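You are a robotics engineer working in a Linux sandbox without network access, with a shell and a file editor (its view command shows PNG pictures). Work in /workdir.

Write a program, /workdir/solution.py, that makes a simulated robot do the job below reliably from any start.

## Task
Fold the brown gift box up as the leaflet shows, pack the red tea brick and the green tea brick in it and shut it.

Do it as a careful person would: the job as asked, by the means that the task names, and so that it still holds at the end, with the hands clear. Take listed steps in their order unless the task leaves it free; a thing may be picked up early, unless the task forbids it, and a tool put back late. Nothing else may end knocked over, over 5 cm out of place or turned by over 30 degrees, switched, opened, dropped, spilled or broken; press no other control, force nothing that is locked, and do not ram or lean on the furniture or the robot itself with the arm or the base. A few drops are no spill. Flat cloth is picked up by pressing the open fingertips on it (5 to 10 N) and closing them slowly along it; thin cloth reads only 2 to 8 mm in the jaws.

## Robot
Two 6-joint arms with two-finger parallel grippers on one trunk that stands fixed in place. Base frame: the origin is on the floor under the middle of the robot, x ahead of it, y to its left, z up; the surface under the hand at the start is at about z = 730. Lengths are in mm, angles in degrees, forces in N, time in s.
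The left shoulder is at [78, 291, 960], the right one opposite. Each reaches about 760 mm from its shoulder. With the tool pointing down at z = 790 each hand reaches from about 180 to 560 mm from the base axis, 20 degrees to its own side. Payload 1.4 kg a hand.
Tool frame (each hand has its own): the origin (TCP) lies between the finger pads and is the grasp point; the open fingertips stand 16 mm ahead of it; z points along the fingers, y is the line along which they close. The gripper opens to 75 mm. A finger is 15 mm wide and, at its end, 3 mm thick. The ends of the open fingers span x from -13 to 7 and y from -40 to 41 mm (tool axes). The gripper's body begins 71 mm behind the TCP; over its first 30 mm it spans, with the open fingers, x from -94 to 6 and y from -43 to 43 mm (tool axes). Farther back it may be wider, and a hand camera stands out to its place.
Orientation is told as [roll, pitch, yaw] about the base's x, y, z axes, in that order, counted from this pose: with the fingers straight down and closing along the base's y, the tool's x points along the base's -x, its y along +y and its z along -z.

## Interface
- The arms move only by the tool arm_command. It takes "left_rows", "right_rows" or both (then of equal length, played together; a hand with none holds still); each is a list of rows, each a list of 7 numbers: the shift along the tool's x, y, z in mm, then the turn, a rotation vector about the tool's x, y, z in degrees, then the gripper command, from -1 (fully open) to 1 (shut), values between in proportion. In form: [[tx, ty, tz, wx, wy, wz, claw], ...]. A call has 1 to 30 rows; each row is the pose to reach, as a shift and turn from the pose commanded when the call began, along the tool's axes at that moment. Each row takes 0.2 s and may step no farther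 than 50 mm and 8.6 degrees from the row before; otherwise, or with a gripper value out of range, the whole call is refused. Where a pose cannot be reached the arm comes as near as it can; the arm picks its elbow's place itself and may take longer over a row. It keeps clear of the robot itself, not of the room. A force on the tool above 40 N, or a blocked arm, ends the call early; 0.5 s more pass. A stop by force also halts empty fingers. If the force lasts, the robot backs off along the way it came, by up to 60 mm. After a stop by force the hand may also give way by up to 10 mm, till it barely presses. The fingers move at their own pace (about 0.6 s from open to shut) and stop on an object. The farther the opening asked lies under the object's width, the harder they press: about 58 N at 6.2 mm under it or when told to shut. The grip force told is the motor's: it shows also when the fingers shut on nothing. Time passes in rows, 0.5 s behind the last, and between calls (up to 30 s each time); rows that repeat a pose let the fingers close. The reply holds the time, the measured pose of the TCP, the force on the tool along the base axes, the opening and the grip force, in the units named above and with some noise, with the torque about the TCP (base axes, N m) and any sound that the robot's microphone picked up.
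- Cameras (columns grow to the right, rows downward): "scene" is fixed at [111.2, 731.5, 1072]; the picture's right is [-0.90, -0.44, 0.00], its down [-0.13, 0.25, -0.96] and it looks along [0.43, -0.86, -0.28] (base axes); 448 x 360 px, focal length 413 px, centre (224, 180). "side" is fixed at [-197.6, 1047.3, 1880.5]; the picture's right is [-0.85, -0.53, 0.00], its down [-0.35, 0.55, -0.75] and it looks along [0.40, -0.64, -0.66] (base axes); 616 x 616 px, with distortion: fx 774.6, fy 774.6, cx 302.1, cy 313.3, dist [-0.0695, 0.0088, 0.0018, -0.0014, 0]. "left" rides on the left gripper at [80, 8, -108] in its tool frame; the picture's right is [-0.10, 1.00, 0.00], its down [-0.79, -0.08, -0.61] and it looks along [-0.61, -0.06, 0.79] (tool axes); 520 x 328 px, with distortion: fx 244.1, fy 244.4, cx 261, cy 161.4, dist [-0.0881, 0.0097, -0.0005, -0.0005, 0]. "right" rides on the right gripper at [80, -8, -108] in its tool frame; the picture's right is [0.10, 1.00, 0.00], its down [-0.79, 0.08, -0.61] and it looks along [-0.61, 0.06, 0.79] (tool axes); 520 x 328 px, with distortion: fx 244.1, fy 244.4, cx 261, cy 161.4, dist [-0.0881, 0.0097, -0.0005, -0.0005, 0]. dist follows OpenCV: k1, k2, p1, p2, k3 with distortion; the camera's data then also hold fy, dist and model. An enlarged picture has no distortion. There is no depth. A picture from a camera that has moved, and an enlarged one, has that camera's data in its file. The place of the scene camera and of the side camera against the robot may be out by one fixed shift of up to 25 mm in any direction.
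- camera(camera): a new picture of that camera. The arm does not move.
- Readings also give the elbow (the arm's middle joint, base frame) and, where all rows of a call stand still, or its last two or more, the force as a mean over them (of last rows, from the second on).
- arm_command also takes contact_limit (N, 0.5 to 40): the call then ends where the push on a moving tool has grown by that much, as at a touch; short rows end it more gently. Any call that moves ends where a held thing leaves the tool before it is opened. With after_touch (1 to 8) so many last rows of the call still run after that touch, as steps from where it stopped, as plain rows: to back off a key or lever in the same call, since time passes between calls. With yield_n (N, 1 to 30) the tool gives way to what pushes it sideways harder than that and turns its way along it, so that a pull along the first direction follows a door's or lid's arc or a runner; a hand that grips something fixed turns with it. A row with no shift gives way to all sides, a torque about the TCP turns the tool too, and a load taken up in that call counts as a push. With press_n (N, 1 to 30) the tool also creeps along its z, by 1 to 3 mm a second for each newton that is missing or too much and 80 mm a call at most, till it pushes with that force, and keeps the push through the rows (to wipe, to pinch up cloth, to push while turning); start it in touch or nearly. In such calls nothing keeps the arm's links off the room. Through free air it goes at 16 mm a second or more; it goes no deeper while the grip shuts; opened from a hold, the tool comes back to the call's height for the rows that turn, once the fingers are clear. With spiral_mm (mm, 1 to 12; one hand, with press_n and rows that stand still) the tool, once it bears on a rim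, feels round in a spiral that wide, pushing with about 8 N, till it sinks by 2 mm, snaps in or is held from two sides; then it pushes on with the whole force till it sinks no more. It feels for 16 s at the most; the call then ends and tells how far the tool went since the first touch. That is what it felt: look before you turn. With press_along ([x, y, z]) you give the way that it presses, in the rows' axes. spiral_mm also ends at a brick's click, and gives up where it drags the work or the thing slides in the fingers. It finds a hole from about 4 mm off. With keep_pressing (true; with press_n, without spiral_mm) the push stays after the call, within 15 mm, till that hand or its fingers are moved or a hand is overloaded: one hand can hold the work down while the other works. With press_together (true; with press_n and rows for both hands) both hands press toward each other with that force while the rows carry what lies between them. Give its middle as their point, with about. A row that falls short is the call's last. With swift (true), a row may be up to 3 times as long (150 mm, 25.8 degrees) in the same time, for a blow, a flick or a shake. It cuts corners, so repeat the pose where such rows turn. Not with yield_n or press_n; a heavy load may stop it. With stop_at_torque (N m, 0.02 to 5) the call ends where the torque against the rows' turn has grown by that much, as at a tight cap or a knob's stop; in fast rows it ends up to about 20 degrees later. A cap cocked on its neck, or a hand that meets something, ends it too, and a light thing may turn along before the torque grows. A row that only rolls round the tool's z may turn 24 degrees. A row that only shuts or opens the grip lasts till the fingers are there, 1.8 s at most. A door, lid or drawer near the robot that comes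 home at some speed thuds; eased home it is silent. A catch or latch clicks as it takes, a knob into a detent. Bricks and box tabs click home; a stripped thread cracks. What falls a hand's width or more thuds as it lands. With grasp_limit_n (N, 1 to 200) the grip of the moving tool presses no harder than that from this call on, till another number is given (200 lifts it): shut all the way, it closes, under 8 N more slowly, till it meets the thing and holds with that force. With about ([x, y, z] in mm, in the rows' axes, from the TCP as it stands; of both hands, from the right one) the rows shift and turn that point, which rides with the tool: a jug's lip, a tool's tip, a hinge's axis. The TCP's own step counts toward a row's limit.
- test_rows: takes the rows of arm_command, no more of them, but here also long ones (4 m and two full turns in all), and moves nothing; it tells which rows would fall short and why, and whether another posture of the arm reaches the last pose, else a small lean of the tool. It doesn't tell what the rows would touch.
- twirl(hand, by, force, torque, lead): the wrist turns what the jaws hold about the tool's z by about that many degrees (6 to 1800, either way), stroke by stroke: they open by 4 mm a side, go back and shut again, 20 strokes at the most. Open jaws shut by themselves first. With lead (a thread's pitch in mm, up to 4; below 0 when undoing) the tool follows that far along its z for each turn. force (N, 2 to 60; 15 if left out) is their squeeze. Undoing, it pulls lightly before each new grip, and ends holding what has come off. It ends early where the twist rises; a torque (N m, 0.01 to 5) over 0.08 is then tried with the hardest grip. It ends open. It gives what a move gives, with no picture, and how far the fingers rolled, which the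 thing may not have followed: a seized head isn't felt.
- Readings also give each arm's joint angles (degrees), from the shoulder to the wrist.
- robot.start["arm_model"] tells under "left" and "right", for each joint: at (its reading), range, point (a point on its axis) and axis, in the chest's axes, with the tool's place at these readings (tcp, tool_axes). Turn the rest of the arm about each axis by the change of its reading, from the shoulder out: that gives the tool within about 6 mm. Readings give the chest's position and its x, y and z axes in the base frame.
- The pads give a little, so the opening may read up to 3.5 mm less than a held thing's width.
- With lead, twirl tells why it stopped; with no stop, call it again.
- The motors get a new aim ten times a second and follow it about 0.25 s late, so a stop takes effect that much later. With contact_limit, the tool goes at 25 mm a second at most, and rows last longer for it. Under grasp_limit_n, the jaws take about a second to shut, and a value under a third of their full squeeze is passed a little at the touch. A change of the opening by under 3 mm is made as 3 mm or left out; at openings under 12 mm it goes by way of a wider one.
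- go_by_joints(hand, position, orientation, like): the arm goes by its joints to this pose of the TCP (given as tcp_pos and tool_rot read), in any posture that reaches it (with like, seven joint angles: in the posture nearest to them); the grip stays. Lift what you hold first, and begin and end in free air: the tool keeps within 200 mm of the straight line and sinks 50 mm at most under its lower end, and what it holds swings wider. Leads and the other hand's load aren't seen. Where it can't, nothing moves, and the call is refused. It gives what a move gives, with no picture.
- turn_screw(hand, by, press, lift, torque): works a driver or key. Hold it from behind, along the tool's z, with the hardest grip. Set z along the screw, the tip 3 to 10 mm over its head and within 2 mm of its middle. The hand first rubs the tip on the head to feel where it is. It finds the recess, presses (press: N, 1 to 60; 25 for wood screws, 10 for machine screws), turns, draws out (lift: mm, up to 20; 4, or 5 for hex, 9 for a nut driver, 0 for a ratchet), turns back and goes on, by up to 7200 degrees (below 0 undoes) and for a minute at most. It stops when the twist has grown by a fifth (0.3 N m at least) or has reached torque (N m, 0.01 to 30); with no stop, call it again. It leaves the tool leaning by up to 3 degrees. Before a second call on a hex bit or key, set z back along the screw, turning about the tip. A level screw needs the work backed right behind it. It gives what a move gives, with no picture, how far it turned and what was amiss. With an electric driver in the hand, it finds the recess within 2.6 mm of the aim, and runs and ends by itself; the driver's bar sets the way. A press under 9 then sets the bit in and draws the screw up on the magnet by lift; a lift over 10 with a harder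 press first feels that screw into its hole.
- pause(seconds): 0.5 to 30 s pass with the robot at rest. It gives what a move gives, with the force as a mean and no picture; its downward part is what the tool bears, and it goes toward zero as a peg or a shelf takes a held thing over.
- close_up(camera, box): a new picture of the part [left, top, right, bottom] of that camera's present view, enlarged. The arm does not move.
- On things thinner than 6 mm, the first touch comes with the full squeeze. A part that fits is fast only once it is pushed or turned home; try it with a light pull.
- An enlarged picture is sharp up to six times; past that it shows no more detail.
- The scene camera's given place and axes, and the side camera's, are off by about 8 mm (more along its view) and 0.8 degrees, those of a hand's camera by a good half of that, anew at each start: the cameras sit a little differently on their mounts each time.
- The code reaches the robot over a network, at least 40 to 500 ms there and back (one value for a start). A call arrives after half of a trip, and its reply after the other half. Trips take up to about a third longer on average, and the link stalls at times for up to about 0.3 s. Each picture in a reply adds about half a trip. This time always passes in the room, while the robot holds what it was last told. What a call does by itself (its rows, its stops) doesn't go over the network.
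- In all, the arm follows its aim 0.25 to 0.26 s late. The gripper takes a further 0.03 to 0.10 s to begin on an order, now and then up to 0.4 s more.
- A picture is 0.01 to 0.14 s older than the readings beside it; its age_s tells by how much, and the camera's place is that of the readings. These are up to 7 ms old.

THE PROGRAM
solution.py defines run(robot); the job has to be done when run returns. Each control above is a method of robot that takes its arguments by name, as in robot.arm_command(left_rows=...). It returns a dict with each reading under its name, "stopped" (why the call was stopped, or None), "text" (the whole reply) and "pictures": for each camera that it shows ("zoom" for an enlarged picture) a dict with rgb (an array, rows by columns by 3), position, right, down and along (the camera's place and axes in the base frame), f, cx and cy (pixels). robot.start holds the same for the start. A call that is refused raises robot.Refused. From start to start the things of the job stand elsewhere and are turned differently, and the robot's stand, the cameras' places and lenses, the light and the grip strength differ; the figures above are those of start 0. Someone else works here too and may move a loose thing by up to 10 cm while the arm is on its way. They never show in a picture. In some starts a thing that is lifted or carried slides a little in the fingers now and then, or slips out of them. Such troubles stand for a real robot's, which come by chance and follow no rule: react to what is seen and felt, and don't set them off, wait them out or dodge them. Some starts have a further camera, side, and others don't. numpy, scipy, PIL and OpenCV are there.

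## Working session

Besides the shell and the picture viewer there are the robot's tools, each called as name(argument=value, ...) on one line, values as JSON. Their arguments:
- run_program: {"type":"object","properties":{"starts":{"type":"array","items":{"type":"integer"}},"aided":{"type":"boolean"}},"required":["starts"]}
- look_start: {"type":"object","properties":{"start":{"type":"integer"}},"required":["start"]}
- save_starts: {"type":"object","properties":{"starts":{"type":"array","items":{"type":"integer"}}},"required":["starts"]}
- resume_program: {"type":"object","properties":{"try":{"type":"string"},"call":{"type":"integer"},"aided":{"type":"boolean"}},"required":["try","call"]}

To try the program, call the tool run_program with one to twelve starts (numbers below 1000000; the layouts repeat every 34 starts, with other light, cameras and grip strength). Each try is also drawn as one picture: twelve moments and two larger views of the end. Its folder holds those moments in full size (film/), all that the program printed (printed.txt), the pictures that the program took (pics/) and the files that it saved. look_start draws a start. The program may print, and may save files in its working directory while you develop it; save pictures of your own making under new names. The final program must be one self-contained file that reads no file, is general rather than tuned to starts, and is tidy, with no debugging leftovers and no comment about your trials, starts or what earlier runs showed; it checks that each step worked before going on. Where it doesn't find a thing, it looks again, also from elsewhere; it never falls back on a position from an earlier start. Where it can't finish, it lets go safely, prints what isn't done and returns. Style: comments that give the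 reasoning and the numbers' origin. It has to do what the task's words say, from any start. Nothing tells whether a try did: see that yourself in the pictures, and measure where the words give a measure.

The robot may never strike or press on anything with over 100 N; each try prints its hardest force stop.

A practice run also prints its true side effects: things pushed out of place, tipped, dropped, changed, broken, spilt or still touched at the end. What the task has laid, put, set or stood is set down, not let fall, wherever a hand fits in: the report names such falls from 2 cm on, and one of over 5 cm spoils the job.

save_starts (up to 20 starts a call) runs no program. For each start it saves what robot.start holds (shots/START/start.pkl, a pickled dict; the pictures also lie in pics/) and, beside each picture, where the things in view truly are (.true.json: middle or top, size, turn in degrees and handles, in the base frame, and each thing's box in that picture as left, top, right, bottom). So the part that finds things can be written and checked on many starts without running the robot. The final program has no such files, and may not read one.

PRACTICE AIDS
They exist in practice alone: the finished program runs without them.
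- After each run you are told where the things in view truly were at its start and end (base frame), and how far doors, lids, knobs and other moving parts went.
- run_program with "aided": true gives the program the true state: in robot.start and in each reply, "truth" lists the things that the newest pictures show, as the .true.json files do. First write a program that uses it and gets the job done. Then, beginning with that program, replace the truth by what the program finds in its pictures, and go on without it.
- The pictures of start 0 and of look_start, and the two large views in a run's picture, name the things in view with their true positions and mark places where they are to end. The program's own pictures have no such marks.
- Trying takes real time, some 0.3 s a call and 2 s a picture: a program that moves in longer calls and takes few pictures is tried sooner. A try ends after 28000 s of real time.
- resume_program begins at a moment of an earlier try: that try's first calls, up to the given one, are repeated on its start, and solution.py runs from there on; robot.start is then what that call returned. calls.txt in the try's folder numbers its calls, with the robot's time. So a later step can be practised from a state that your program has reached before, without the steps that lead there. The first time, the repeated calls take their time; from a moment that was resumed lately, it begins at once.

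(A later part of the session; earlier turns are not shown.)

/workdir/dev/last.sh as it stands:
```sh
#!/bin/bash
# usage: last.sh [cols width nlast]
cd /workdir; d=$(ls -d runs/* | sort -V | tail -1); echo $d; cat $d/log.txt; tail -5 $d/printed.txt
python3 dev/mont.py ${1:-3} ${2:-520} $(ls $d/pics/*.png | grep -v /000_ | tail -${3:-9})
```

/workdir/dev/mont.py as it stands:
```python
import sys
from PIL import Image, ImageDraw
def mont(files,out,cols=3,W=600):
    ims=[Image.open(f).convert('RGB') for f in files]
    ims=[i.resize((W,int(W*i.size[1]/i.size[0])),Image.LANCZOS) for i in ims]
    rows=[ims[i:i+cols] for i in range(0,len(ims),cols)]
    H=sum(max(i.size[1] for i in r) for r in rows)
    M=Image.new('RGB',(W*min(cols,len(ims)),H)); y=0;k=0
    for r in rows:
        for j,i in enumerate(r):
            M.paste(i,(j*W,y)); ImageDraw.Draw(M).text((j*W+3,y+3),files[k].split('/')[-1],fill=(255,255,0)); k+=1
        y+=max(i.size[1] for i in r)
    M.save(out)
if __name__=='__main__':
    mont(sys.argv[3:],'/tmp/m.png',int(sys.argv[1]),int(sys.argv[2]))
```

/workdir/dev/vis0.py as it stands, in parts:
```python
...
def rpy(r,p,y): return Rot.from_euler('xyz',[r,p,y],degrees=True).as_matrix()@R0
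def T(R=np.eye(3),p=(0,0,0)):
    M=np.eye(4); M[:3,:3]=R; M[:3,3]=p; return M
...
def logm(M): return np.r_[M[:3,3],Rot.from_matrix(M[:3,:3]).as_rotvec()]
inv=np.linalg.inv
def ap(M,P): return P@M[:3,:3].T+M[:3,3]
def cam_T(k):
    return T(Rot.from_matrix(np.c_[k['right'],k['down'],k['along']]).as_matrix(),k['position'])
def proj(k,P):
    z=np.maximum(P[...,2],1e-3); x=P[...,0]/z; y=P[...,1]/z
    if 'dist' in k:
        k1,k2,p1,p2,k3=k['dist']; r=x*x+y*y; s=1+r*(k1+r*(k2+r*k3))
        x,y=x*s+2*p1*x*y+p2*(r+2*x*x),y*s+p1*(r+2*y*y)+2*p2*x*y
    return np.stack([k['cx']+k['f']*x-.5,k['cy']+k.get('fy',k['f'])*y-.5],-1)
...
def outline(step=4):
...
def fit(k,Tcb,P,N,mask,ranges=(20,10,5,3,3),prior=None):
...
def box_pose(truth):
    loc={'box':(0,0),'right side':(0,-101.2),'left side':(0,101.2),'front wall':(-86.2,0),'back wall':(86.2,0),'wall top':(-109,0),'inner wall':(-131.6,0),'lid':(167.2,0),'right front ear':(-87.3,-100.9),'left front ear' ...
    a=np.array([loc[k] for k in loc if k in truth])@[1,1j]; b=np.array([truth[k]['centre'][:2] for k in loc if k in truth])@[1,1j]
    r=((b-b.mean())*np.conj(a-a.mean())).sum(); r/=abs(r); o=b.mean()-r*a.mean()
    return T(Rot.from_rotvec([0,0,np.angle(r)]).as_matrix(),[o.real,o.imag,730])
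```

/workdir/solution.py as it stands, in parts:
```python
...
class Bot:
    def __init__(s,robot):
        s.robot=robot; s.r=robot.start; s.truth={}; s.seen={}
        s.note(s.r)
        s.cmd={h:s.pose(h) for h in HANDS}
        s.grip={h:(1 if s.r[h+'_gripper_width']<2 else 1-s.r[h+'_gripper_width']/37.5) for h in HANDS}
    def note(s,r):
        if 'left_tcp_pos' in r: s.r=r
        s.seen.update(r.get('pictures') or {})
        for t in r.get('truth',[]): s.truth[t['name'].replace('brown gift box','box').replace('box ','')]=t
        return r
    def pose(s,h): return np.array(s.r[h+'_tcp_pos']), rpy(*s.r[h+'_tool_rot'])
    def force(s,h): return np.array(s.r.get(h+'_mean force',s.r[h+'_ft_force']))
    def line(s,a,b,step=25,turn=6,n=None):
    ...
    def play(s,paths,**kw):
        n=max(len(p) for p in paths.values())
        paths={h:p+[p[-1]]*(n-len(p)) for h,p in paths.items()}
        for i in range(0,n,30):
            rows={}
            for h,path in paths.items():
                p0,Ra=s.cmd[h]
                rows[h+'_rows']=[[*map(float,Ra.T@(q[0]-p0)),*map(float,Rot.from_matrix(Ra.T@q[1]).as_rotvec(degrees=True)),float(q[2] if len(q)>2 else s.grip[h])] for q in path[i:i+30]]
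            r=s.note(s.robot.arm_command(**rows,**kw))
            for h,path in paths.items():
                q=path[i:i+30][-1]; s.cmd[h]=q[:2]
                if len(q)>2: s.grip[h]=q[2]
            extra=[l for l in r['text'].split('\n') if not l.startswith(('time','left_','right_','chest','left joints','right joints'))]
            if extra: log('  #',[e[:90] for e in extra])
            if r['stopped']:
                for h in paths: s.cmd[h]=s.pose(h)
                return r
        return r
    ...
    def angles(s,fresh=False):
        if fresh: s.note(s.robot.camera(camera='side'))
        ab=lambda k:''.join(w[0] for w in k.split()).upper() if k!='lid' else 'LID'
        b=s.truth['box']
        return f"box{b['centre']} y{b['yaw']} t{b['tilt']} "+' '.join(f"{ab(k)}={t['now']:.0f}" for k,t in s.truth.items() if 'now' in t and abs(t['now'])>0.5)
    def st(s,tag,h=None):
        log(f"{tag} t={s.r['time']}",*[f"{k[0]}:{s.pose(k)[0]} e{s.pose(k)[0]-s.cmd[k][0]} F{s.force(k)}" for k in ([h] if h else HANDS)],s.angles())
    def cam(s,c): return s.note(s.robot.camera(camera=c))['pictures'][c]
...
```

```bash
cd /workdir
cat > dev/lib1.py <<'E'
import time, pickle
LOG=open('log.txt','a')
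def log(*a):
    print(*a,file=LOG); LOG.flush()
V=lambda *a: np.array(a,float)
HANDS=('left','right')
def rot(axis,deg):
    a=np.array(axis,float); return Rot.from_rotvec(a/np.linalg.norm(a)*np.radians(deg)).as_matrix()
def at(tip,R,off=(0,0,16)):
    return T(R,np.array(tip,float)-R@np.array(off,float))
def shift(M,d): return T(p=d)@M
def about(M,p,axis,deg):
    R=rot(axis,deg); p=np.array(p,float); return T(R,p-R@p)@M
def claw(w): return float(np.clip(1-w/37.5,-1,1))
OP,ON,_=outline()
f1=lambda v:'['+' '.join('%.1f'%x for x in v)+']'
class Bot:
    def __init__(s,robot):
        s.robot=robot; s.r=robot.start; s.truth={}; s.seen={}
        s.note(s.r)
        s.cmd={h:s.read(h) for h in HANDS}
        s.grip={h:claw(s.r[h+'_gripper_width']) for h in HANDS}
        s.fix={h:(np.eye(3),V(0,0,0)) for h in HANDS}
    def note(s,r):
        if 'left_tcp_pos' in r: s.r=r
        s.seen.update(r.get('pictures') or {})
        for t in r.get('truth',[]): s.truth[t['name'].replace('brown gift box','box').replace('box ','')]=t
        return r
    def read(s,h): return T(rpy(*s.r[h+'_tool_rot']),s.r[h+'_tcp_pos'])
    def true(s,h,M=None):
        M=s.read(h) if M is None else M
        return T(s.fix[h][0]@M[:3,:3],M[:3,3]+s.fix[h][1])
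    def aim(s,h): return s.true(h,s.cmd[h])
    def untrue(s,h,M): return T(s.fix[h][0].T@M[:3,:3],M[:3,3]-s.fix[h][1])
    def force(s,h): return np.array(s.r.get(h+'_mean force',s.r[h+'_ft_force']))
    def line(s,a,b,step,turn):
        w=Rot.from_matrix(a[:3,:3].T@b[:3,:3]).as_rotvec(); d=b[:3,3]-a[:3,3]
        n=max(1,int(np.ceil(max(np.linalg.norm(d)/step,np.degrees(np.linalg.norm(w))/turn))))
        return [T(a[:3,:3]@Rot.from_rotvec(w*k/n).as_matrix(),a[:3,3]+d*k/n) for k in range(1,n+1)]
    def play(s,paths,**kw):
        n=max(len(p) for p in paths.values())
        paths={h:p+[p[-1]]*(n-len(p)) for h,p in paths.items()}
        for i in range(0,n,30):
            rows={}
            for h,path in paths.items():
                rows[h+'_rows']=[]
                for M,g in path[i:i+30]:
                    x=logm(inv(s.cmd[h])@M); rows[h+'_rows'].append([*map(float,x[:3]),*map(float,np.degrees(x[3:])),g])
            r=s.note(s.robot.arm_command(**rows,**kw))
            for h,path in paths.items(): s.cmd[h],s.grip[h]=path[i:i+30][-1]
            extra=[l for l in r['text'].split('\n') if not l.startswith(('time','left_','right_','chest','left joints','right joints'))]
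            if extra: log('  #',[e[:150] for e in extra if 'as much as was asked' not in e])
            if r['stopped'] or 'out of reach' in r['text']:
                for h in paths: s.cmd[h]=s.read(h)
                return r
        return r
    def go(s,step=25,turn=6,hold=0,**kw):
        paths={}
        for h in HANDS:
            if h in kw:
                way=kw.pop(h)
                if not isinstance(way,list): way=[way]
                a=s.cmd[h]; path=[]; g=s.grip[h]
                for b in way:
                    if isinstance(b,tuple): b,w=b; g=claw(w)
                    b=s.untrue(h,b)
                    path+=[(q,g) for q in s.line(a,b,step,turn)]; a=b
                paths[h]=path+[path[-1]]*hold
        return s.play(paths,**kw)
    def angles(s):
        ab=lambda k:''.join(w[0] for w in k.split()).upper() if k!='lid' else 'LID'
        b=s.truth['box']
        return f"box{f1(b['centre'])} y{b['yaw']} t{b['tilt']} "+' '.join(f"{ab(k)}={t['now']:.0f}" for k,t in s.truth.items() if 'now' in t and abs(t['now'])>0.5)
    def st(s,tag,h=None):
        log(f"{tag} t={s.r['time']}",*[f"{k[0]}:e{f1(s.read(k)[:3,3]-s.cmd[k][:3,3])} F{f1(s.force(k))} w{s.r[k+'_gripper_width']} g{s.r[k+'_grasp_force']}" for k in ([h] if h else HANDS)],s.angles())
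    def cam(s,c): return s.note(s.robot.camera(camera=c))['pictures'][c]
    def zoom(s,c,box): return s.note(s.robot.close_up(camera=c,box=[int(b) for b in box]))['pictures']['zoom']
    def zoom_at(s,c,P,size):
        k=s.seen.get(c) or s.cam(c)
        if c in HANDS:
            M=s.true(c); R=M[:3,:3]; sg=1 if c=='left' else -1
            k=dict(k,position=ap(M,V(80,8*sg,-108)),right=R@V(-.1*sg,.995,0),down=R@V(-.79,-.08*sg,-.61),along=R@V(-.61,-.06*sg,.79))
        d=np.array(P)-k['position']; z=d@k['along']; u=k['cx']+k['f']*(d@k['right'])/z; v=k['cy']+k['f']*(d@k['down'])/z
        H,W=k['rgb'].shape[:2]; w=min(size/2*k['f']/z,W/2); h=w*H/W
        u=np.clip(u,w,W-w); v=np.clip(v,h,H-h)
        return s.zoom(c,[u-w,v-h,u+w,v+h])
    def look(s,h,Tb):
        k=dict(s.cam(h),h=h); Tt=s.read(h); mount=inv(Tt)@cam_T(k)
        m=(cv2.GaussianBlur(k['rgb'].astype('f4'),(0,0),1)@V(1,0,-1)<4)&(cv2.GaussianBlur(k['rgb'].max(2),(0,0),1)<62); m[:120]=0
        m=cv2.dilate(cv2.morphologyEx(m.astype('u1'),cv2.MORPH_OPEN,np.ones((5,5))),np.ones((5,5)))
        Tcb,inf=fit(k,inv(s.true(h)@mount)@Tb,OP,ON,m,(25,15,8,4,3))
        M=Tb@inv(Tcb)@inv(mount)
        s.fix[h]=(M[:3,:3]@Tt[:3,:3].T,M[:3,3]-Tt[:3,3])
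        log('look',h,inf['ok'].sum(),'%.2f'%np.median(abs(inf['res'])),f1(s.fix[h][1]),f1(Rot.from_matrix(s.fix[h][0]).as_rotvec(degrees=True)))
E
cat > dev/e4.py <<'E'
def run(robot):
    b=Bot(robot); Tb=box_pose(b.truth); h='right'
    go=lambda way,**k: b.go(**{h:[(Tb@w[0],w[1]) if isinstance(w,tuple) else Tb@w for w in way]},**k)
    cur=lambda: inv(Tb)@b.aim(h)
    b.go(left=(T(rpy(0,0,0),(300,330,900)),0),right=(Tb@at((0,-60,90),rpy(0,0,0)),0),hold=2); b.look(h,Tb)
    w=62; inner=(0,w/2,16)
    go([(at((0,-72,25),rpy(4,0,0),inner),w)],hold=3); b.look(h,Tb)
    go([at((0,-72,-10),rpy(4,0,0),inner)],step=3,contact_limit=4); b.st('touch',h)
    log(ap(inv(Tb)@b.true(h),np.array([inner,(0,-w/2,16)])))
    M=shift(cur(),(0,0,-9)); go([M],hold=2); b.st('press',h); b.zoom_at(h,ap(Tb,V(0,-100,0)),130)
    go([(M,0)],hold=3,grasp_limit_n=6); b.st('shut',h); b.zoom_at(h,ap(Tb,V(0,-100,0)),130)
    w=b.r[h+'_gripper_width']
    M=at(ap(M,V(0,w/2,16))+V(0,(62-w)/2*0,0),M[:3,:3],(0,w/2,16)); P=ap(M,V(0,w/2,16))
    for a in (8,16,24,32,40):
        go([shift(about(M,P+V(0,0,9),(1,0,0),-a),(0,0,0))],turn=3,hold=1); b.st(f'roll{a}',h)
        if a in(16,40): b.zoom_at(h,ap(Tb,V(0,-100,0)),130)
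    go([(cur(),75)],hold=3); b.st('open',h); b.zoom_at(h,ap(Tb,V(0,-100,0)),130)
    go([shift(cur(),(0,-15,70))],hold=3); b.st('away',h)
    b.note(robot.pause(seconds=5)); b.st('5s',h); b.cam(h)
E
cat dev/vis0.py dev/lib1.py dev/e4.py > solution.py
```

```text
(no output)
```

run_program(starts=[0], aided=true)

```text
start 0: the program ran to its end; ended at 39 s after 21 calls; force stops 0; side effects: none; picture: runs/009_start0/film.png
truly, at the start (base frame, mm): brown gift box middle [387.0, 59.0, 731.0], turned -91.0 degrees; red tea brick middle [427.0, 240.0, 741.0], turned -72.0 degrees; brown gift box inside top [389.0, 59.0, 733.0], turned -91.0 degrees; green tea brick middle [433.0, -203.0, 741.0], turned 52.0 degrees; brown gift box right front ear middle [298.0, -41.0, 731.0], turned to -0.0 degrees (shut 90.0, open 0.0); brown gift box right side middle [385.0, -43.0, 731.0], turned to 0.0 degrees (shut 90.0, open 0.0); brown gift box front wall middle [301.0, 60.0, 731.0], turned to -0.0 degrees (shut 90.0, open 0.0); brown gift box wall top middle [278.0, 61.0, 731.0], turned to -0.0 degrees (shut 90.0, open 0.0); brown gift box right back ear middle [471.0, -44.0, 731.0], turned to 0.0 degrees (shut 90.0, open 0.0); brown gift box inner wall middle [255.0, 61.0, 731.0], turned to 0.0 degrees (shut 90.0, open 0.0); brown gift box left front ear middle [301.0, 161.0, 731.0], turned to -0.0 degrees (shut 90.0, open 0.0); brown gift box back wall middle [473.0, 57.0, 731.0], turned to -0.0 degrees (shut 90.0, open 0.0); brown gift box left side middle [389.0, 160.0, 731.0], turned to 0.0 degrees (shut 90.0, open 0.0); brown gift box right lid wing middle [555.0, -36.0, 731.0], turned to 0.0 degrees (shut 90.0, open 0.0); brown gift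 box lid middle [554.0, 55.0, 731.0], turned to 0.0 degrees (shut 90.0, open 0.0); brown gift box left back ear middle [474.0, 158.0, 731.0], turned to 0.0 degrees (shut 90.0, open 0.0)
truly, at the end (base frame, mm): brown gift box middle [387.0, 67.0, 732.0], turned -87.0 degrees; red tea brick middle [427.0, 240.0, 741.0], turned -72.0 degrees; brown gift box inside top [388.0, 67.0, 733.0], turned -87.0 degrees; green tea brick middle [433.0, -203.0, 741.0], turned 52.0 degrees; brown gift box right side middle [391.0, -34.0, 735.0], turned to 11.5 degrees (shut 90.0, open 0.0); brown gift box right front ear middle [304.0, -38.0, 735.0], turned to 0.0 degrees (shut 90.0, open 0.0); brown gift box right back ear middle [477.0, -30.0, 735.0], turned to 0.1 degrees (shut 90.0, open 0.0); brown gift box front wall middle [300.0, 62.0, 732.0], turned to 0.2 degrees (shut 90.0, open 0.0); brown gift box back wall middle [473.0, 71.0, 732.0], turned to 0.0 degrees (shut 90.0, open 0.0); brown gift box wall top middle [278.0, 61.0, 732.0], turned to -0.0 degrees (shut 90.0, open 0.0); brown gift box inner wall middle [255.0, 60.0, 732.0], turned to -0.0 degrees (shut 90.0, open 0.0); brown gift box right lid wing middle [560.0, -17.0, 732.0], turned to 0.0 degrees (shut 90.0, open 0.0); brown gift box lid middle [554.0, 74.0, 732.0], turned to -0.0 degrees (shut 90.0, open 0.0); brown gift box left side middle [382.0, 168.0, 732.0], turned to 0.0 degrees (shut 90.0, open 0.0); brown gift box left front ear middle [295.0, 163.0, 732.0], turned to 0.0 degrees (shut 90.0, open 0.0); brown gift box left back ear middle [467.0, 171.0, 732.0], turned to 0.4 degrees (shut 90.0, open 0.0)
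truly, parts that move: brown gift box right front ear turns from 90 (shut) to 0 (open) degrees: -0 at the start, -0 to -0 on the way, 0 at the end; brown gift box right side turns from 90 (shut) to 0 (open) degrees: 0 at the start, 0 to 30.9 on the way, 11.5 at the end; brown gift box front wall turns from 90 (shut) to 0 (open) degrees: -0 at the start, -0 to 0.2 on the way, 0.2 at the end; brown gift box wall top turns from 90 (shut) to 0 (open) degrees: -0 at the start, -0 to -0 on the way, -0 at the end; brown gift box right back ear turns from 90 (shut) to 0 (open) degrees: 0 at the start, 0 to 0.1 on the way, 0.1 at the end; brown gift box inner wall turns from 90 (shut) to 0 (open) degrees: 0 at the start, 0 to 0 on the way, -0 at the end; brown gift box left front ear turns from 90 (shut) to 0 (open) degrees: -0 at the start, -0 to -0 on the way, 0 at the end; brown gift box back wall turns from 90 (shut) to 0 (open) degrees: -0 at the start, -0 to 0.2 on the way, 0 at the end
```

```bash
/workdir/dev/last.sh 4 480 8
```

```text
runs/009_start0
look right 135 0.13 [3.0 -6.2 1.4] [-0.7 1.3 0.0]
look right 93 0.18 [0.3 -5.0 0.5] [-1.1 1.2 0.1]
  # []
touch t=9.0 r:e[0.0 0.0 0.0] F[1.1 0.8 0.6] w62.5 g0.0 box[387.0 59.0 731.0] y-91.0 t0 
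[[  -0.48  -72.8     5.48]
 [  -1.01 -134.69    1.91]]
press t=10.4 r:e[-0.7 -0.3 6.9] F[-0.6 -0.8 12.8] w62.4 g0.1 box[387.0 59.0 731.0] y-91.0 t0 
shut t=17.5 r:e[-2.4 -2.8 6.7] F[1.8 -1.2 14.1] w38.2 g4.1 box[386.0 54.0 731.0] y-91.0 t0 
roll8 t=20.2 r:e[-1.6 -0.5 6.3] F[-1.2 -2.6 9.5] w35.5 g9.3 box[385.0 56.0 731.0] y-90.0 t0 RS=7
roll16 t=21.9 r:e[-1.8 0.4 6.3] F[-0.1 -1.9 8.0] w35.4 g7.9 box[385.0 56.0 731.0] y-90.0 t0 RS=14
roll24 t=24.1 r:e[-2.6 1.1 6.1] F[-0.8 -0.7 7.4] w35.4 g8.2 box[385.0 56.0 731.0] y-90.0 t0 RS=22
roll32 t=25.8 r:e[-2.1 1.5 6.0] F[-0.4 -1.8 7.5] w35.1 g5.9 box[385.0 56.0 731.0] y-90.0 t0 RS=29
  # ['right hand out of reach, approached as far as the arm can: row 2 (row 2: joint 4 at its end (1 is at the shoulder); short by 2.0 mm and 3.0 degrees)']
roll40 t=27.1 r:e[0.0 0.0 0.0] F[-7.6 -5.6 13.5] w34.9 g5.4 box[387.0 58.0 731.0] y-89.0 t0 RS=31
open t=30.4 r:e[6.2 -2.6 9.4] F[-0.3 -1.7 13.2] w74.4 g0.0 box[389.0 69.0 731.0] y-87.0 t0 RS=12
  # ['right hand out of reach, approached as far as the arm can: row 2 (row 2: joint 4 at its end (1 is at the shoulder); short by 12.0 mm and 0.0 degrees)']
away t=32.2 r:e[0.0 0.0 0.0] F[2.2 2.1 -1.2] w75.0 g0.0 box[387.0 67.0 732.0] y-87.0 t0 RS=12
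5s t=38.1 r:e[0.0 -0.1 0.4] F[2.1 2.1 -0.6] w75.0 g0.1 box[387.0 67.0 732.0] y-87.0 t0 RS=12
```

View /tmp/m.png

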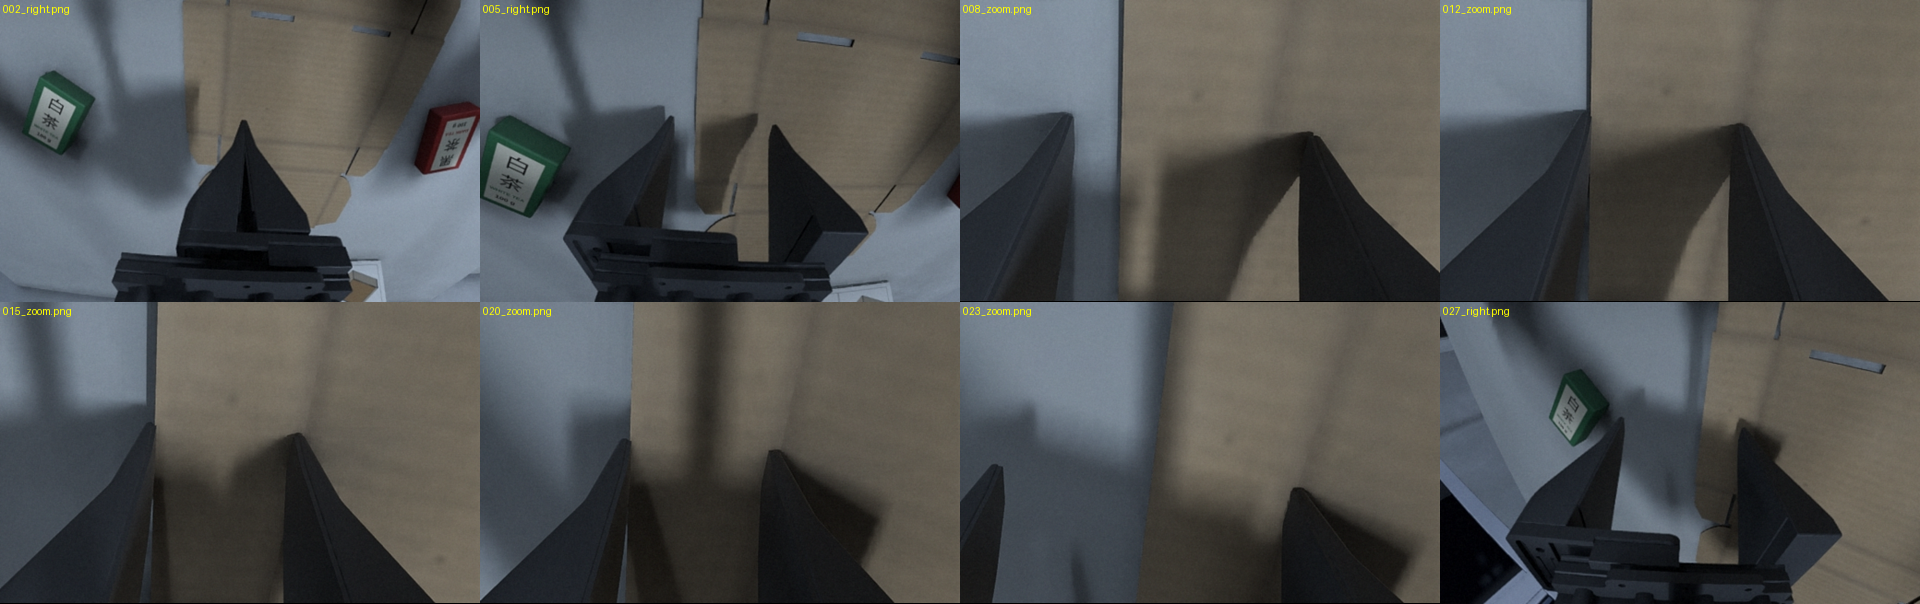

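```bash
cd /workdir
cat > dev/e5.py <<'E'
def run(robot):
    b=Bot(robot); b.cam('side'); Tb=box_pose({k:v for k,v in b.truth.items() if not k.startswith('right')}); h='right'
    go=lambda way,h='right',**k: b.go(**{h:[(Tb@w[0],w[1]) if isinstance(w,tuple) else Tb@w for w in way]},**k)
    cur=lambda h='right': inv(Tb)@b.aim(h)
    RR=rpy(40,0,0); RL=rpy(-25,0,0)
    go([(at((0,-150,60),rpy(0,0,0)),0),at((0,-150,30),RR)]); go([(at((0,25,50),RL),0)],'left',hold=2)
    b.fix['left']=(rot((.5,1.5,3),3.5),V(6,6,-3)); b.fix['right']=(rot((-.5,1.4,.2),1.5),V(3,-2,0))
    go([at((0,25,-10),RL)],'left',step=3,contact_limit=4); go([shift(cur('left'),(0,0,-9))],'left')
    go([at((0,-135,-10),RR)],step=3,contact_limit=4); z0=ap(cur(),V(0,0,16))[2]; log('z0',z0)
    b.fix['right']=(b.fix['right'][0],b.fix['right'][1]-V(0,0,z0-1.5))
    def tip(th,r=28,gap=4): 
        t=np.radians(th); return at((0,-81.5-r*np.cos(t)-gap*np.sin(t),1.4+r*np.sin(t)-gap*np.cos(t)),RR)
    go([at((0,-135,5),RR),at((0,-112,5),RR)],step=4,hold=2); b.st('under')
    last=20
    for th in (60,90,110,130,150,170):
        go([tip(t) for t in range(last,th+1,10)],step=4,hold=2); b.st(f'fold{th}',h)
        if th in(90,130): b.zoom_at('right',ap(Tb,V(0,-81,20)),200)
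        last=max(20,th-70)
        go([tip(t) for t in range(th,last-1,-10)],step=5,hold=2); b.st(f'back{last}',h)
    go([at((0,-150,60),RR)]); b.st('away',h);b.note(robot.pause(seconds=10)); b.st('10s',h); b.cam('scene')
E
cat dev/vis0.py dev/lib1.py dev/e5.py > solution.py; tail -3 runs/009_start0/calls.txt
```

```text
19 32.2 s arm_command
20 38.1 s pause
21 38.5 s camera
```

resume_program(try="009_start0", call=20, aided=true)

```text
start 0: the program ran to its end; ended at 118 s after 25 calls; force stops 0; side effects: gift box is still touched; picture: runs/010_start0/film.png
truly, at the start (base frame, mm): brown gift box middle [387.0, 59.0, 731.0], turned -91.0 degrees; red tea brick middle [427.0, 240.0, 741.0], turned -72.0 degrees; brown gift box inside top [389.0, 59.0, 733.0], turned -91.0 degrees; green tea brick middle [433.0, -203.0, 741.0], turned 52.0 degrees; brown gift box right front ear middle [298.0, -41.0, 731.0], turned to -0.0 degrees (shut 90.0, open 0.0); brown gift box right side middle [385.0, -43.0, 731.0], turned to 0.0 degrees (shut 90.0, open 0.0); brown gift box front wall middle [301.0, 60.0, 731.0], turned to -0.0 degrees (shut 90.0, open 0.0); brown gift box wall top middle [278.0, 61.0, 731.0], turned to -0.0 degrees (shut 90.0, open 0.0); brown gift box right back ear middle [471.0, -44.0, 731.0], turned to 0.0 degrees (shut 90.0, open 0.0); brown gift box inner wall middle [255.0, 61.0, 731.0], turned to 0.0 degrees (shut 90.0, open 0.0); brown gift box left front ear middle [301.0, 161.0, 731.0], turned to -0.0 degrees (shut 90.0, open 0.0); brown gift box back wall middle [473.0, 57.0, 731.0], turned to -0.0 degrees (shut 90.0, open 0.0); brown gift box left side middle [389.0, 160.0, 731.0], turned to 0.0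 degrees (shut 90.0, open 0.0); brown gift box right lid wing middle [555.0, -36.0, 731.0], turned to 0.0 degrees (shut 90.0, open 0.0); brown gift box lid middle [554.0, 55.0, 731.0], turned to 0.0 degrees (shut 90.0, open 0.0); brown gift box left back ear middle [474.0, 158.0, 731.0], turned to 0.0 degrees (shut 90.0, open 0.0)
truly, at the end (base frame, mm): brown gift box middle [384.0, 95.0, 731.0], turned -87.0 degrees; red tea brick middle [428.0, 249.0, 741.0], turned -82.0 degrees; brown gift box inside top [386.0, 95.0, 733.0], turned -87.0 degrees; green tea brick middle [433.0, -203.0, 741.0], turned 52.0 degrees; brown gift box front wall middle [298.0, 91.0, 732.0], turned to 0.2 degrees (shut 90.0, open 0.0); brown gift box back wall middle [470.0, 100.0, 732.0], turned to 0.1 degrees (shut 90.0, open 0.0); brown gift box left side middle [379.0, 196.0, 732.0], turned to 0.6 degrees (shut 90.0, open 0.0); brown gift box right side middle [390.0, -5.0, 736.0], turned to 13.9 degrees (shut 90.0, open 0.0); brown gift box wall top middle [275.0, 89.0, 732.0], turned to -0.0 degrees (shut 90.0, open 0.0); brown gift box inner wall middle [253.0, 88.0, 732.0], turned to -0.0 degrees (shut 90.0, open 0.0); brown gift box left front ear middle [292.0, 191.0, 732.0], turned to 0.0 degrees (shut 90.0, open 0.0); brown gift box left back ear middle [464.0, 200.0, 732.0], turned to 0.4 degrees (shut 90.0, open 0.0); brown gift box right front ear middle [302.0, -10.0, 736.0], turned to 0.0 degrees (shut 90.0, open 0.0); brown gift box right back ear middle [475.0, -1.0, 736.0], turned to 0.1 degrees (shut 90.0, open 0.0); brown gift box lid middle [551.0, 104.0, 732.0], turned to -0.1 degrees (shut 90.0, open 0.0); brown gift box left lid wing middle [549.0, 195.0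, 732.0], turned to 0.1 degrees (shut 90.0, open 0.0)
truly, parts that move: brown gift box right front ear turns from 90 (shut) to 0 (open) degrees: -0 at the start, -0 to -0 on the way, 0 at the end; brown gift box right side turns from 90 (shut) to 0 (open) degrees: 0 at the start, 0 to 32 on the way, 13.9 at the end; brown gift box front wall turns from 90 (shut) to 0 (open) degrees: -0 at the start, -0 to 0.3 on the way, 0.2 at the end; brown gift box wall top turns from 90 (shut) to 0 (open) degrees: -0 at the start, -0 to -0 on the way, -0 at the end; brown gift box right back ear turns from 90 (shut) to 0 (open) degrees: 0 at the start, 0 to 0.1 on the way, 0.1 at the end; brown gift box inner wall turns from 90 (shut) to 0 (open) degrees: 0 at the start, 0 to 0 on the way, -0 at the end; brown gift box left front ear turns from 90 (shut) to 0 (open) degrees: -0 at the start, -0 to -0 on the way, 0 at the end; brown gift box back wall turns from 90 (shut) to 0 (open) degrees: -0 at the start, -0 to 0.3 on the way, 0.1 at the end
```

```bash
/workdir/dev/last.sh 3 520 3
```

```text
runs/010_start0
  # []
  # []
z0 2.5694324390234424
under t=58.5 l:e[-1.0 -2.3 8.7] F[0.1 2.3 3.9] w0.0 g44.8 r:e[-1.0 -6.7 -3.0] F[-0.9 -6.4 2.8] w0.0 g44.8 box[386.0 64.0 731.0] y-87.0 t0 RS=10
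fold60 t=61.5 r:e[-1.4 -14.1 -12.6] F[0.5 -8.4 -0.7] w0.0 g44.3 box[385.0 66.0 731.0] y-87.0 t0 RS=21
back20 t=63.8 r:e[-1.5 -7.1 -3.3] F[-0.7 -2.8 1.5] w0.0 g44.2 box[385.0 66.0 731.0] y-87.0 t0 RS=13
fold90 t=68.1 r:e[-2.4 -20.5 -15.4] F[-0.3 -12.7 1.7] w0.0 g44.5 box[384.0 70.0 731.0] y-88.0 t0 RS=25
back20 t=72.0 r:e[0.7 -4.3 -3.1] F[-0.6 -2.0 1.2] w0.0 g43.7 box[386.0 69.0 731.0] y-87.0 t0 RS=13
fold110 t=77.1 r:e[-2.3 -25.2 -14.1] F[-1.0 -16.1 4.0] w0.0 g44.3 box[384.0 74.0 731.0] y-87.0 t0 RS=28
back40 t=80.0 r:e[0.8 -5.0 -4.1] F[0.1 -0.8 -0.6] w0.0 g44.7 box[385.0 71.0 732.0] y-86.0 t0 RS=23
fold130 t=85.0 r:e[-2.2 -12.9 -8.9] F[-1.1 -7.9 1.4] w0.0 g44.8 box[383.0 96.0 731.0] y-88.0 t0 RS=32
back60 t=88.4 r:e[1.1 -0.9 -2.4] F[0.9 0.5 -0.0] w0.0 g44.6 box[384.0 96.0 731.0] y-87.0 t0 RS=14 LS=1
fold150 t=93.4 r:e[-1.3 0.3 0.8] F[-1.2 -1.1 0.9] w0.0 g44.1 box[384.0 95.0 731.0] y-87.0 t0 RS=14 LS=1
back80 t=96.3 r:e[2.4 -0.1 -3.9] F[1.7 0.4 -1.0] w0.0 g44.2 box[384.0 95.0 731.0] y-87.0 t0 RS=14 LS=1
fold170 t=101.4 r:e[-1.6 -0.8 0.1] F[-1.4 -0.7 0.8] w0.0 g44.8 box[384.0 95.0 731.0] y-87.0 t0 RS=14 LS=1
back100 t=104.3 r:e[3.0 0.6 -2.6] F[1.4 0.5 -1.3] w0.0 g44.2 box[384.0 95.0 731.0] y-87.0 t0 RS=14 LS=1
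away t=105.9 r:e[3.9 0.2 -3.5] F[1.4 0.8 -1.2] w0.0 g44.6 box[384.0 95.0 731.0] y-87.0 t0 RS=14 LS=1
10s t=116.8 r:e[1.2 -0.8 -2.9] F[1.3 0.3 -0.8] w0.0 g44.3 box[384.0 95.0 731.0] y-87.0 t0 RS=14 LS=1
```

View /tmp/m.png

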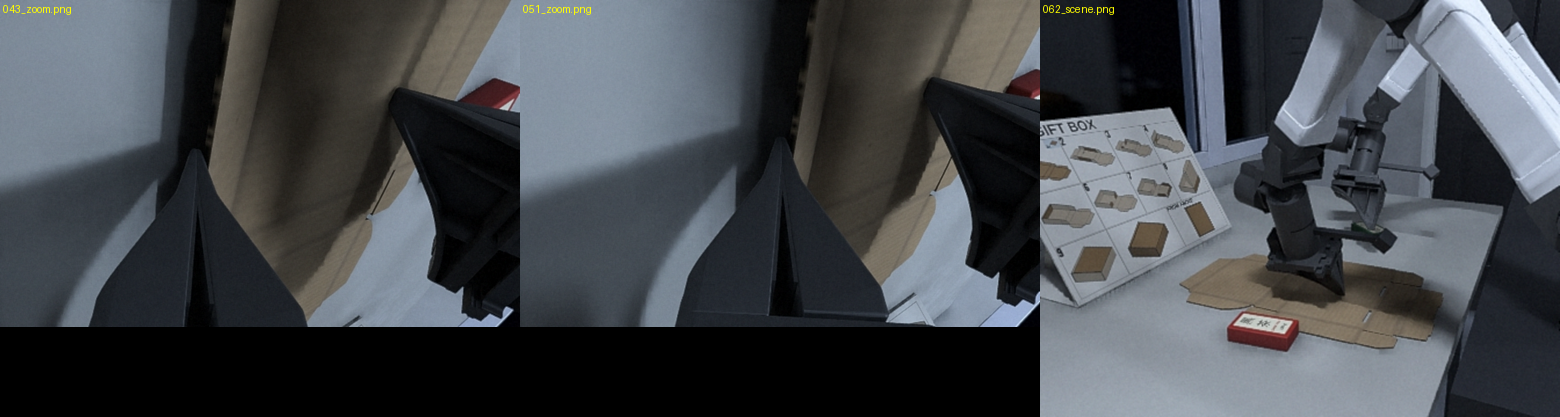

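```bash
cd /workdir
cat > /tmp/b.py <<'E'
import sys,pickle; sys.path.insert(0,'/workdir/dev')
from vis0 import *
S=4
X,Y=np.meshgrid(np.arange(950,50,-S),np.arange(620,-620,-S),indexing='ij')
P=np.stack([X,Y,730+0*X],-1).astype(float)
tiles=[]
for s in range(34):
    d=pickle.load(open(f'shots/{s}/start.pkl','rb')); o=np.zeros(X.shape+(3,),'u1')
    for c in ('scene','side'):
        k=d['pictures'][c]; C=ap(inv(cam_T(k)),P); u=proj(k,C).astype('f4'); r=cv2.remap(k['rgb'],u[...,0],u[...,1],cv2.INTER_LINEAR)
        m=(r.sum(2)>0)&(C[...,2]>0); o[m]=r[m]
    o=np.clip(o*1.4,0,255).astype('u1')
    for x in (200,300,400,500,600,700): cv2.line(o,(0,(950-x)//S),(12,(950-x)//S),(255,255,0)); cv2.circle(o,(620//S,(950-x)//S),1,(255,0,255),-1)
    cv2.putText(o,str(s),(20,20),0,.6,(255,255,0),2); tiles.append(o)
tiles+=[0*o]*2
cv2.imwrite('/tmp/m.png',np.vstack([np.hstack(tiles[i:i+6]) for i in range(0,36,6)])[...,::-1])
E
python3 /tmp/b.py
```

```text
(no output)
```

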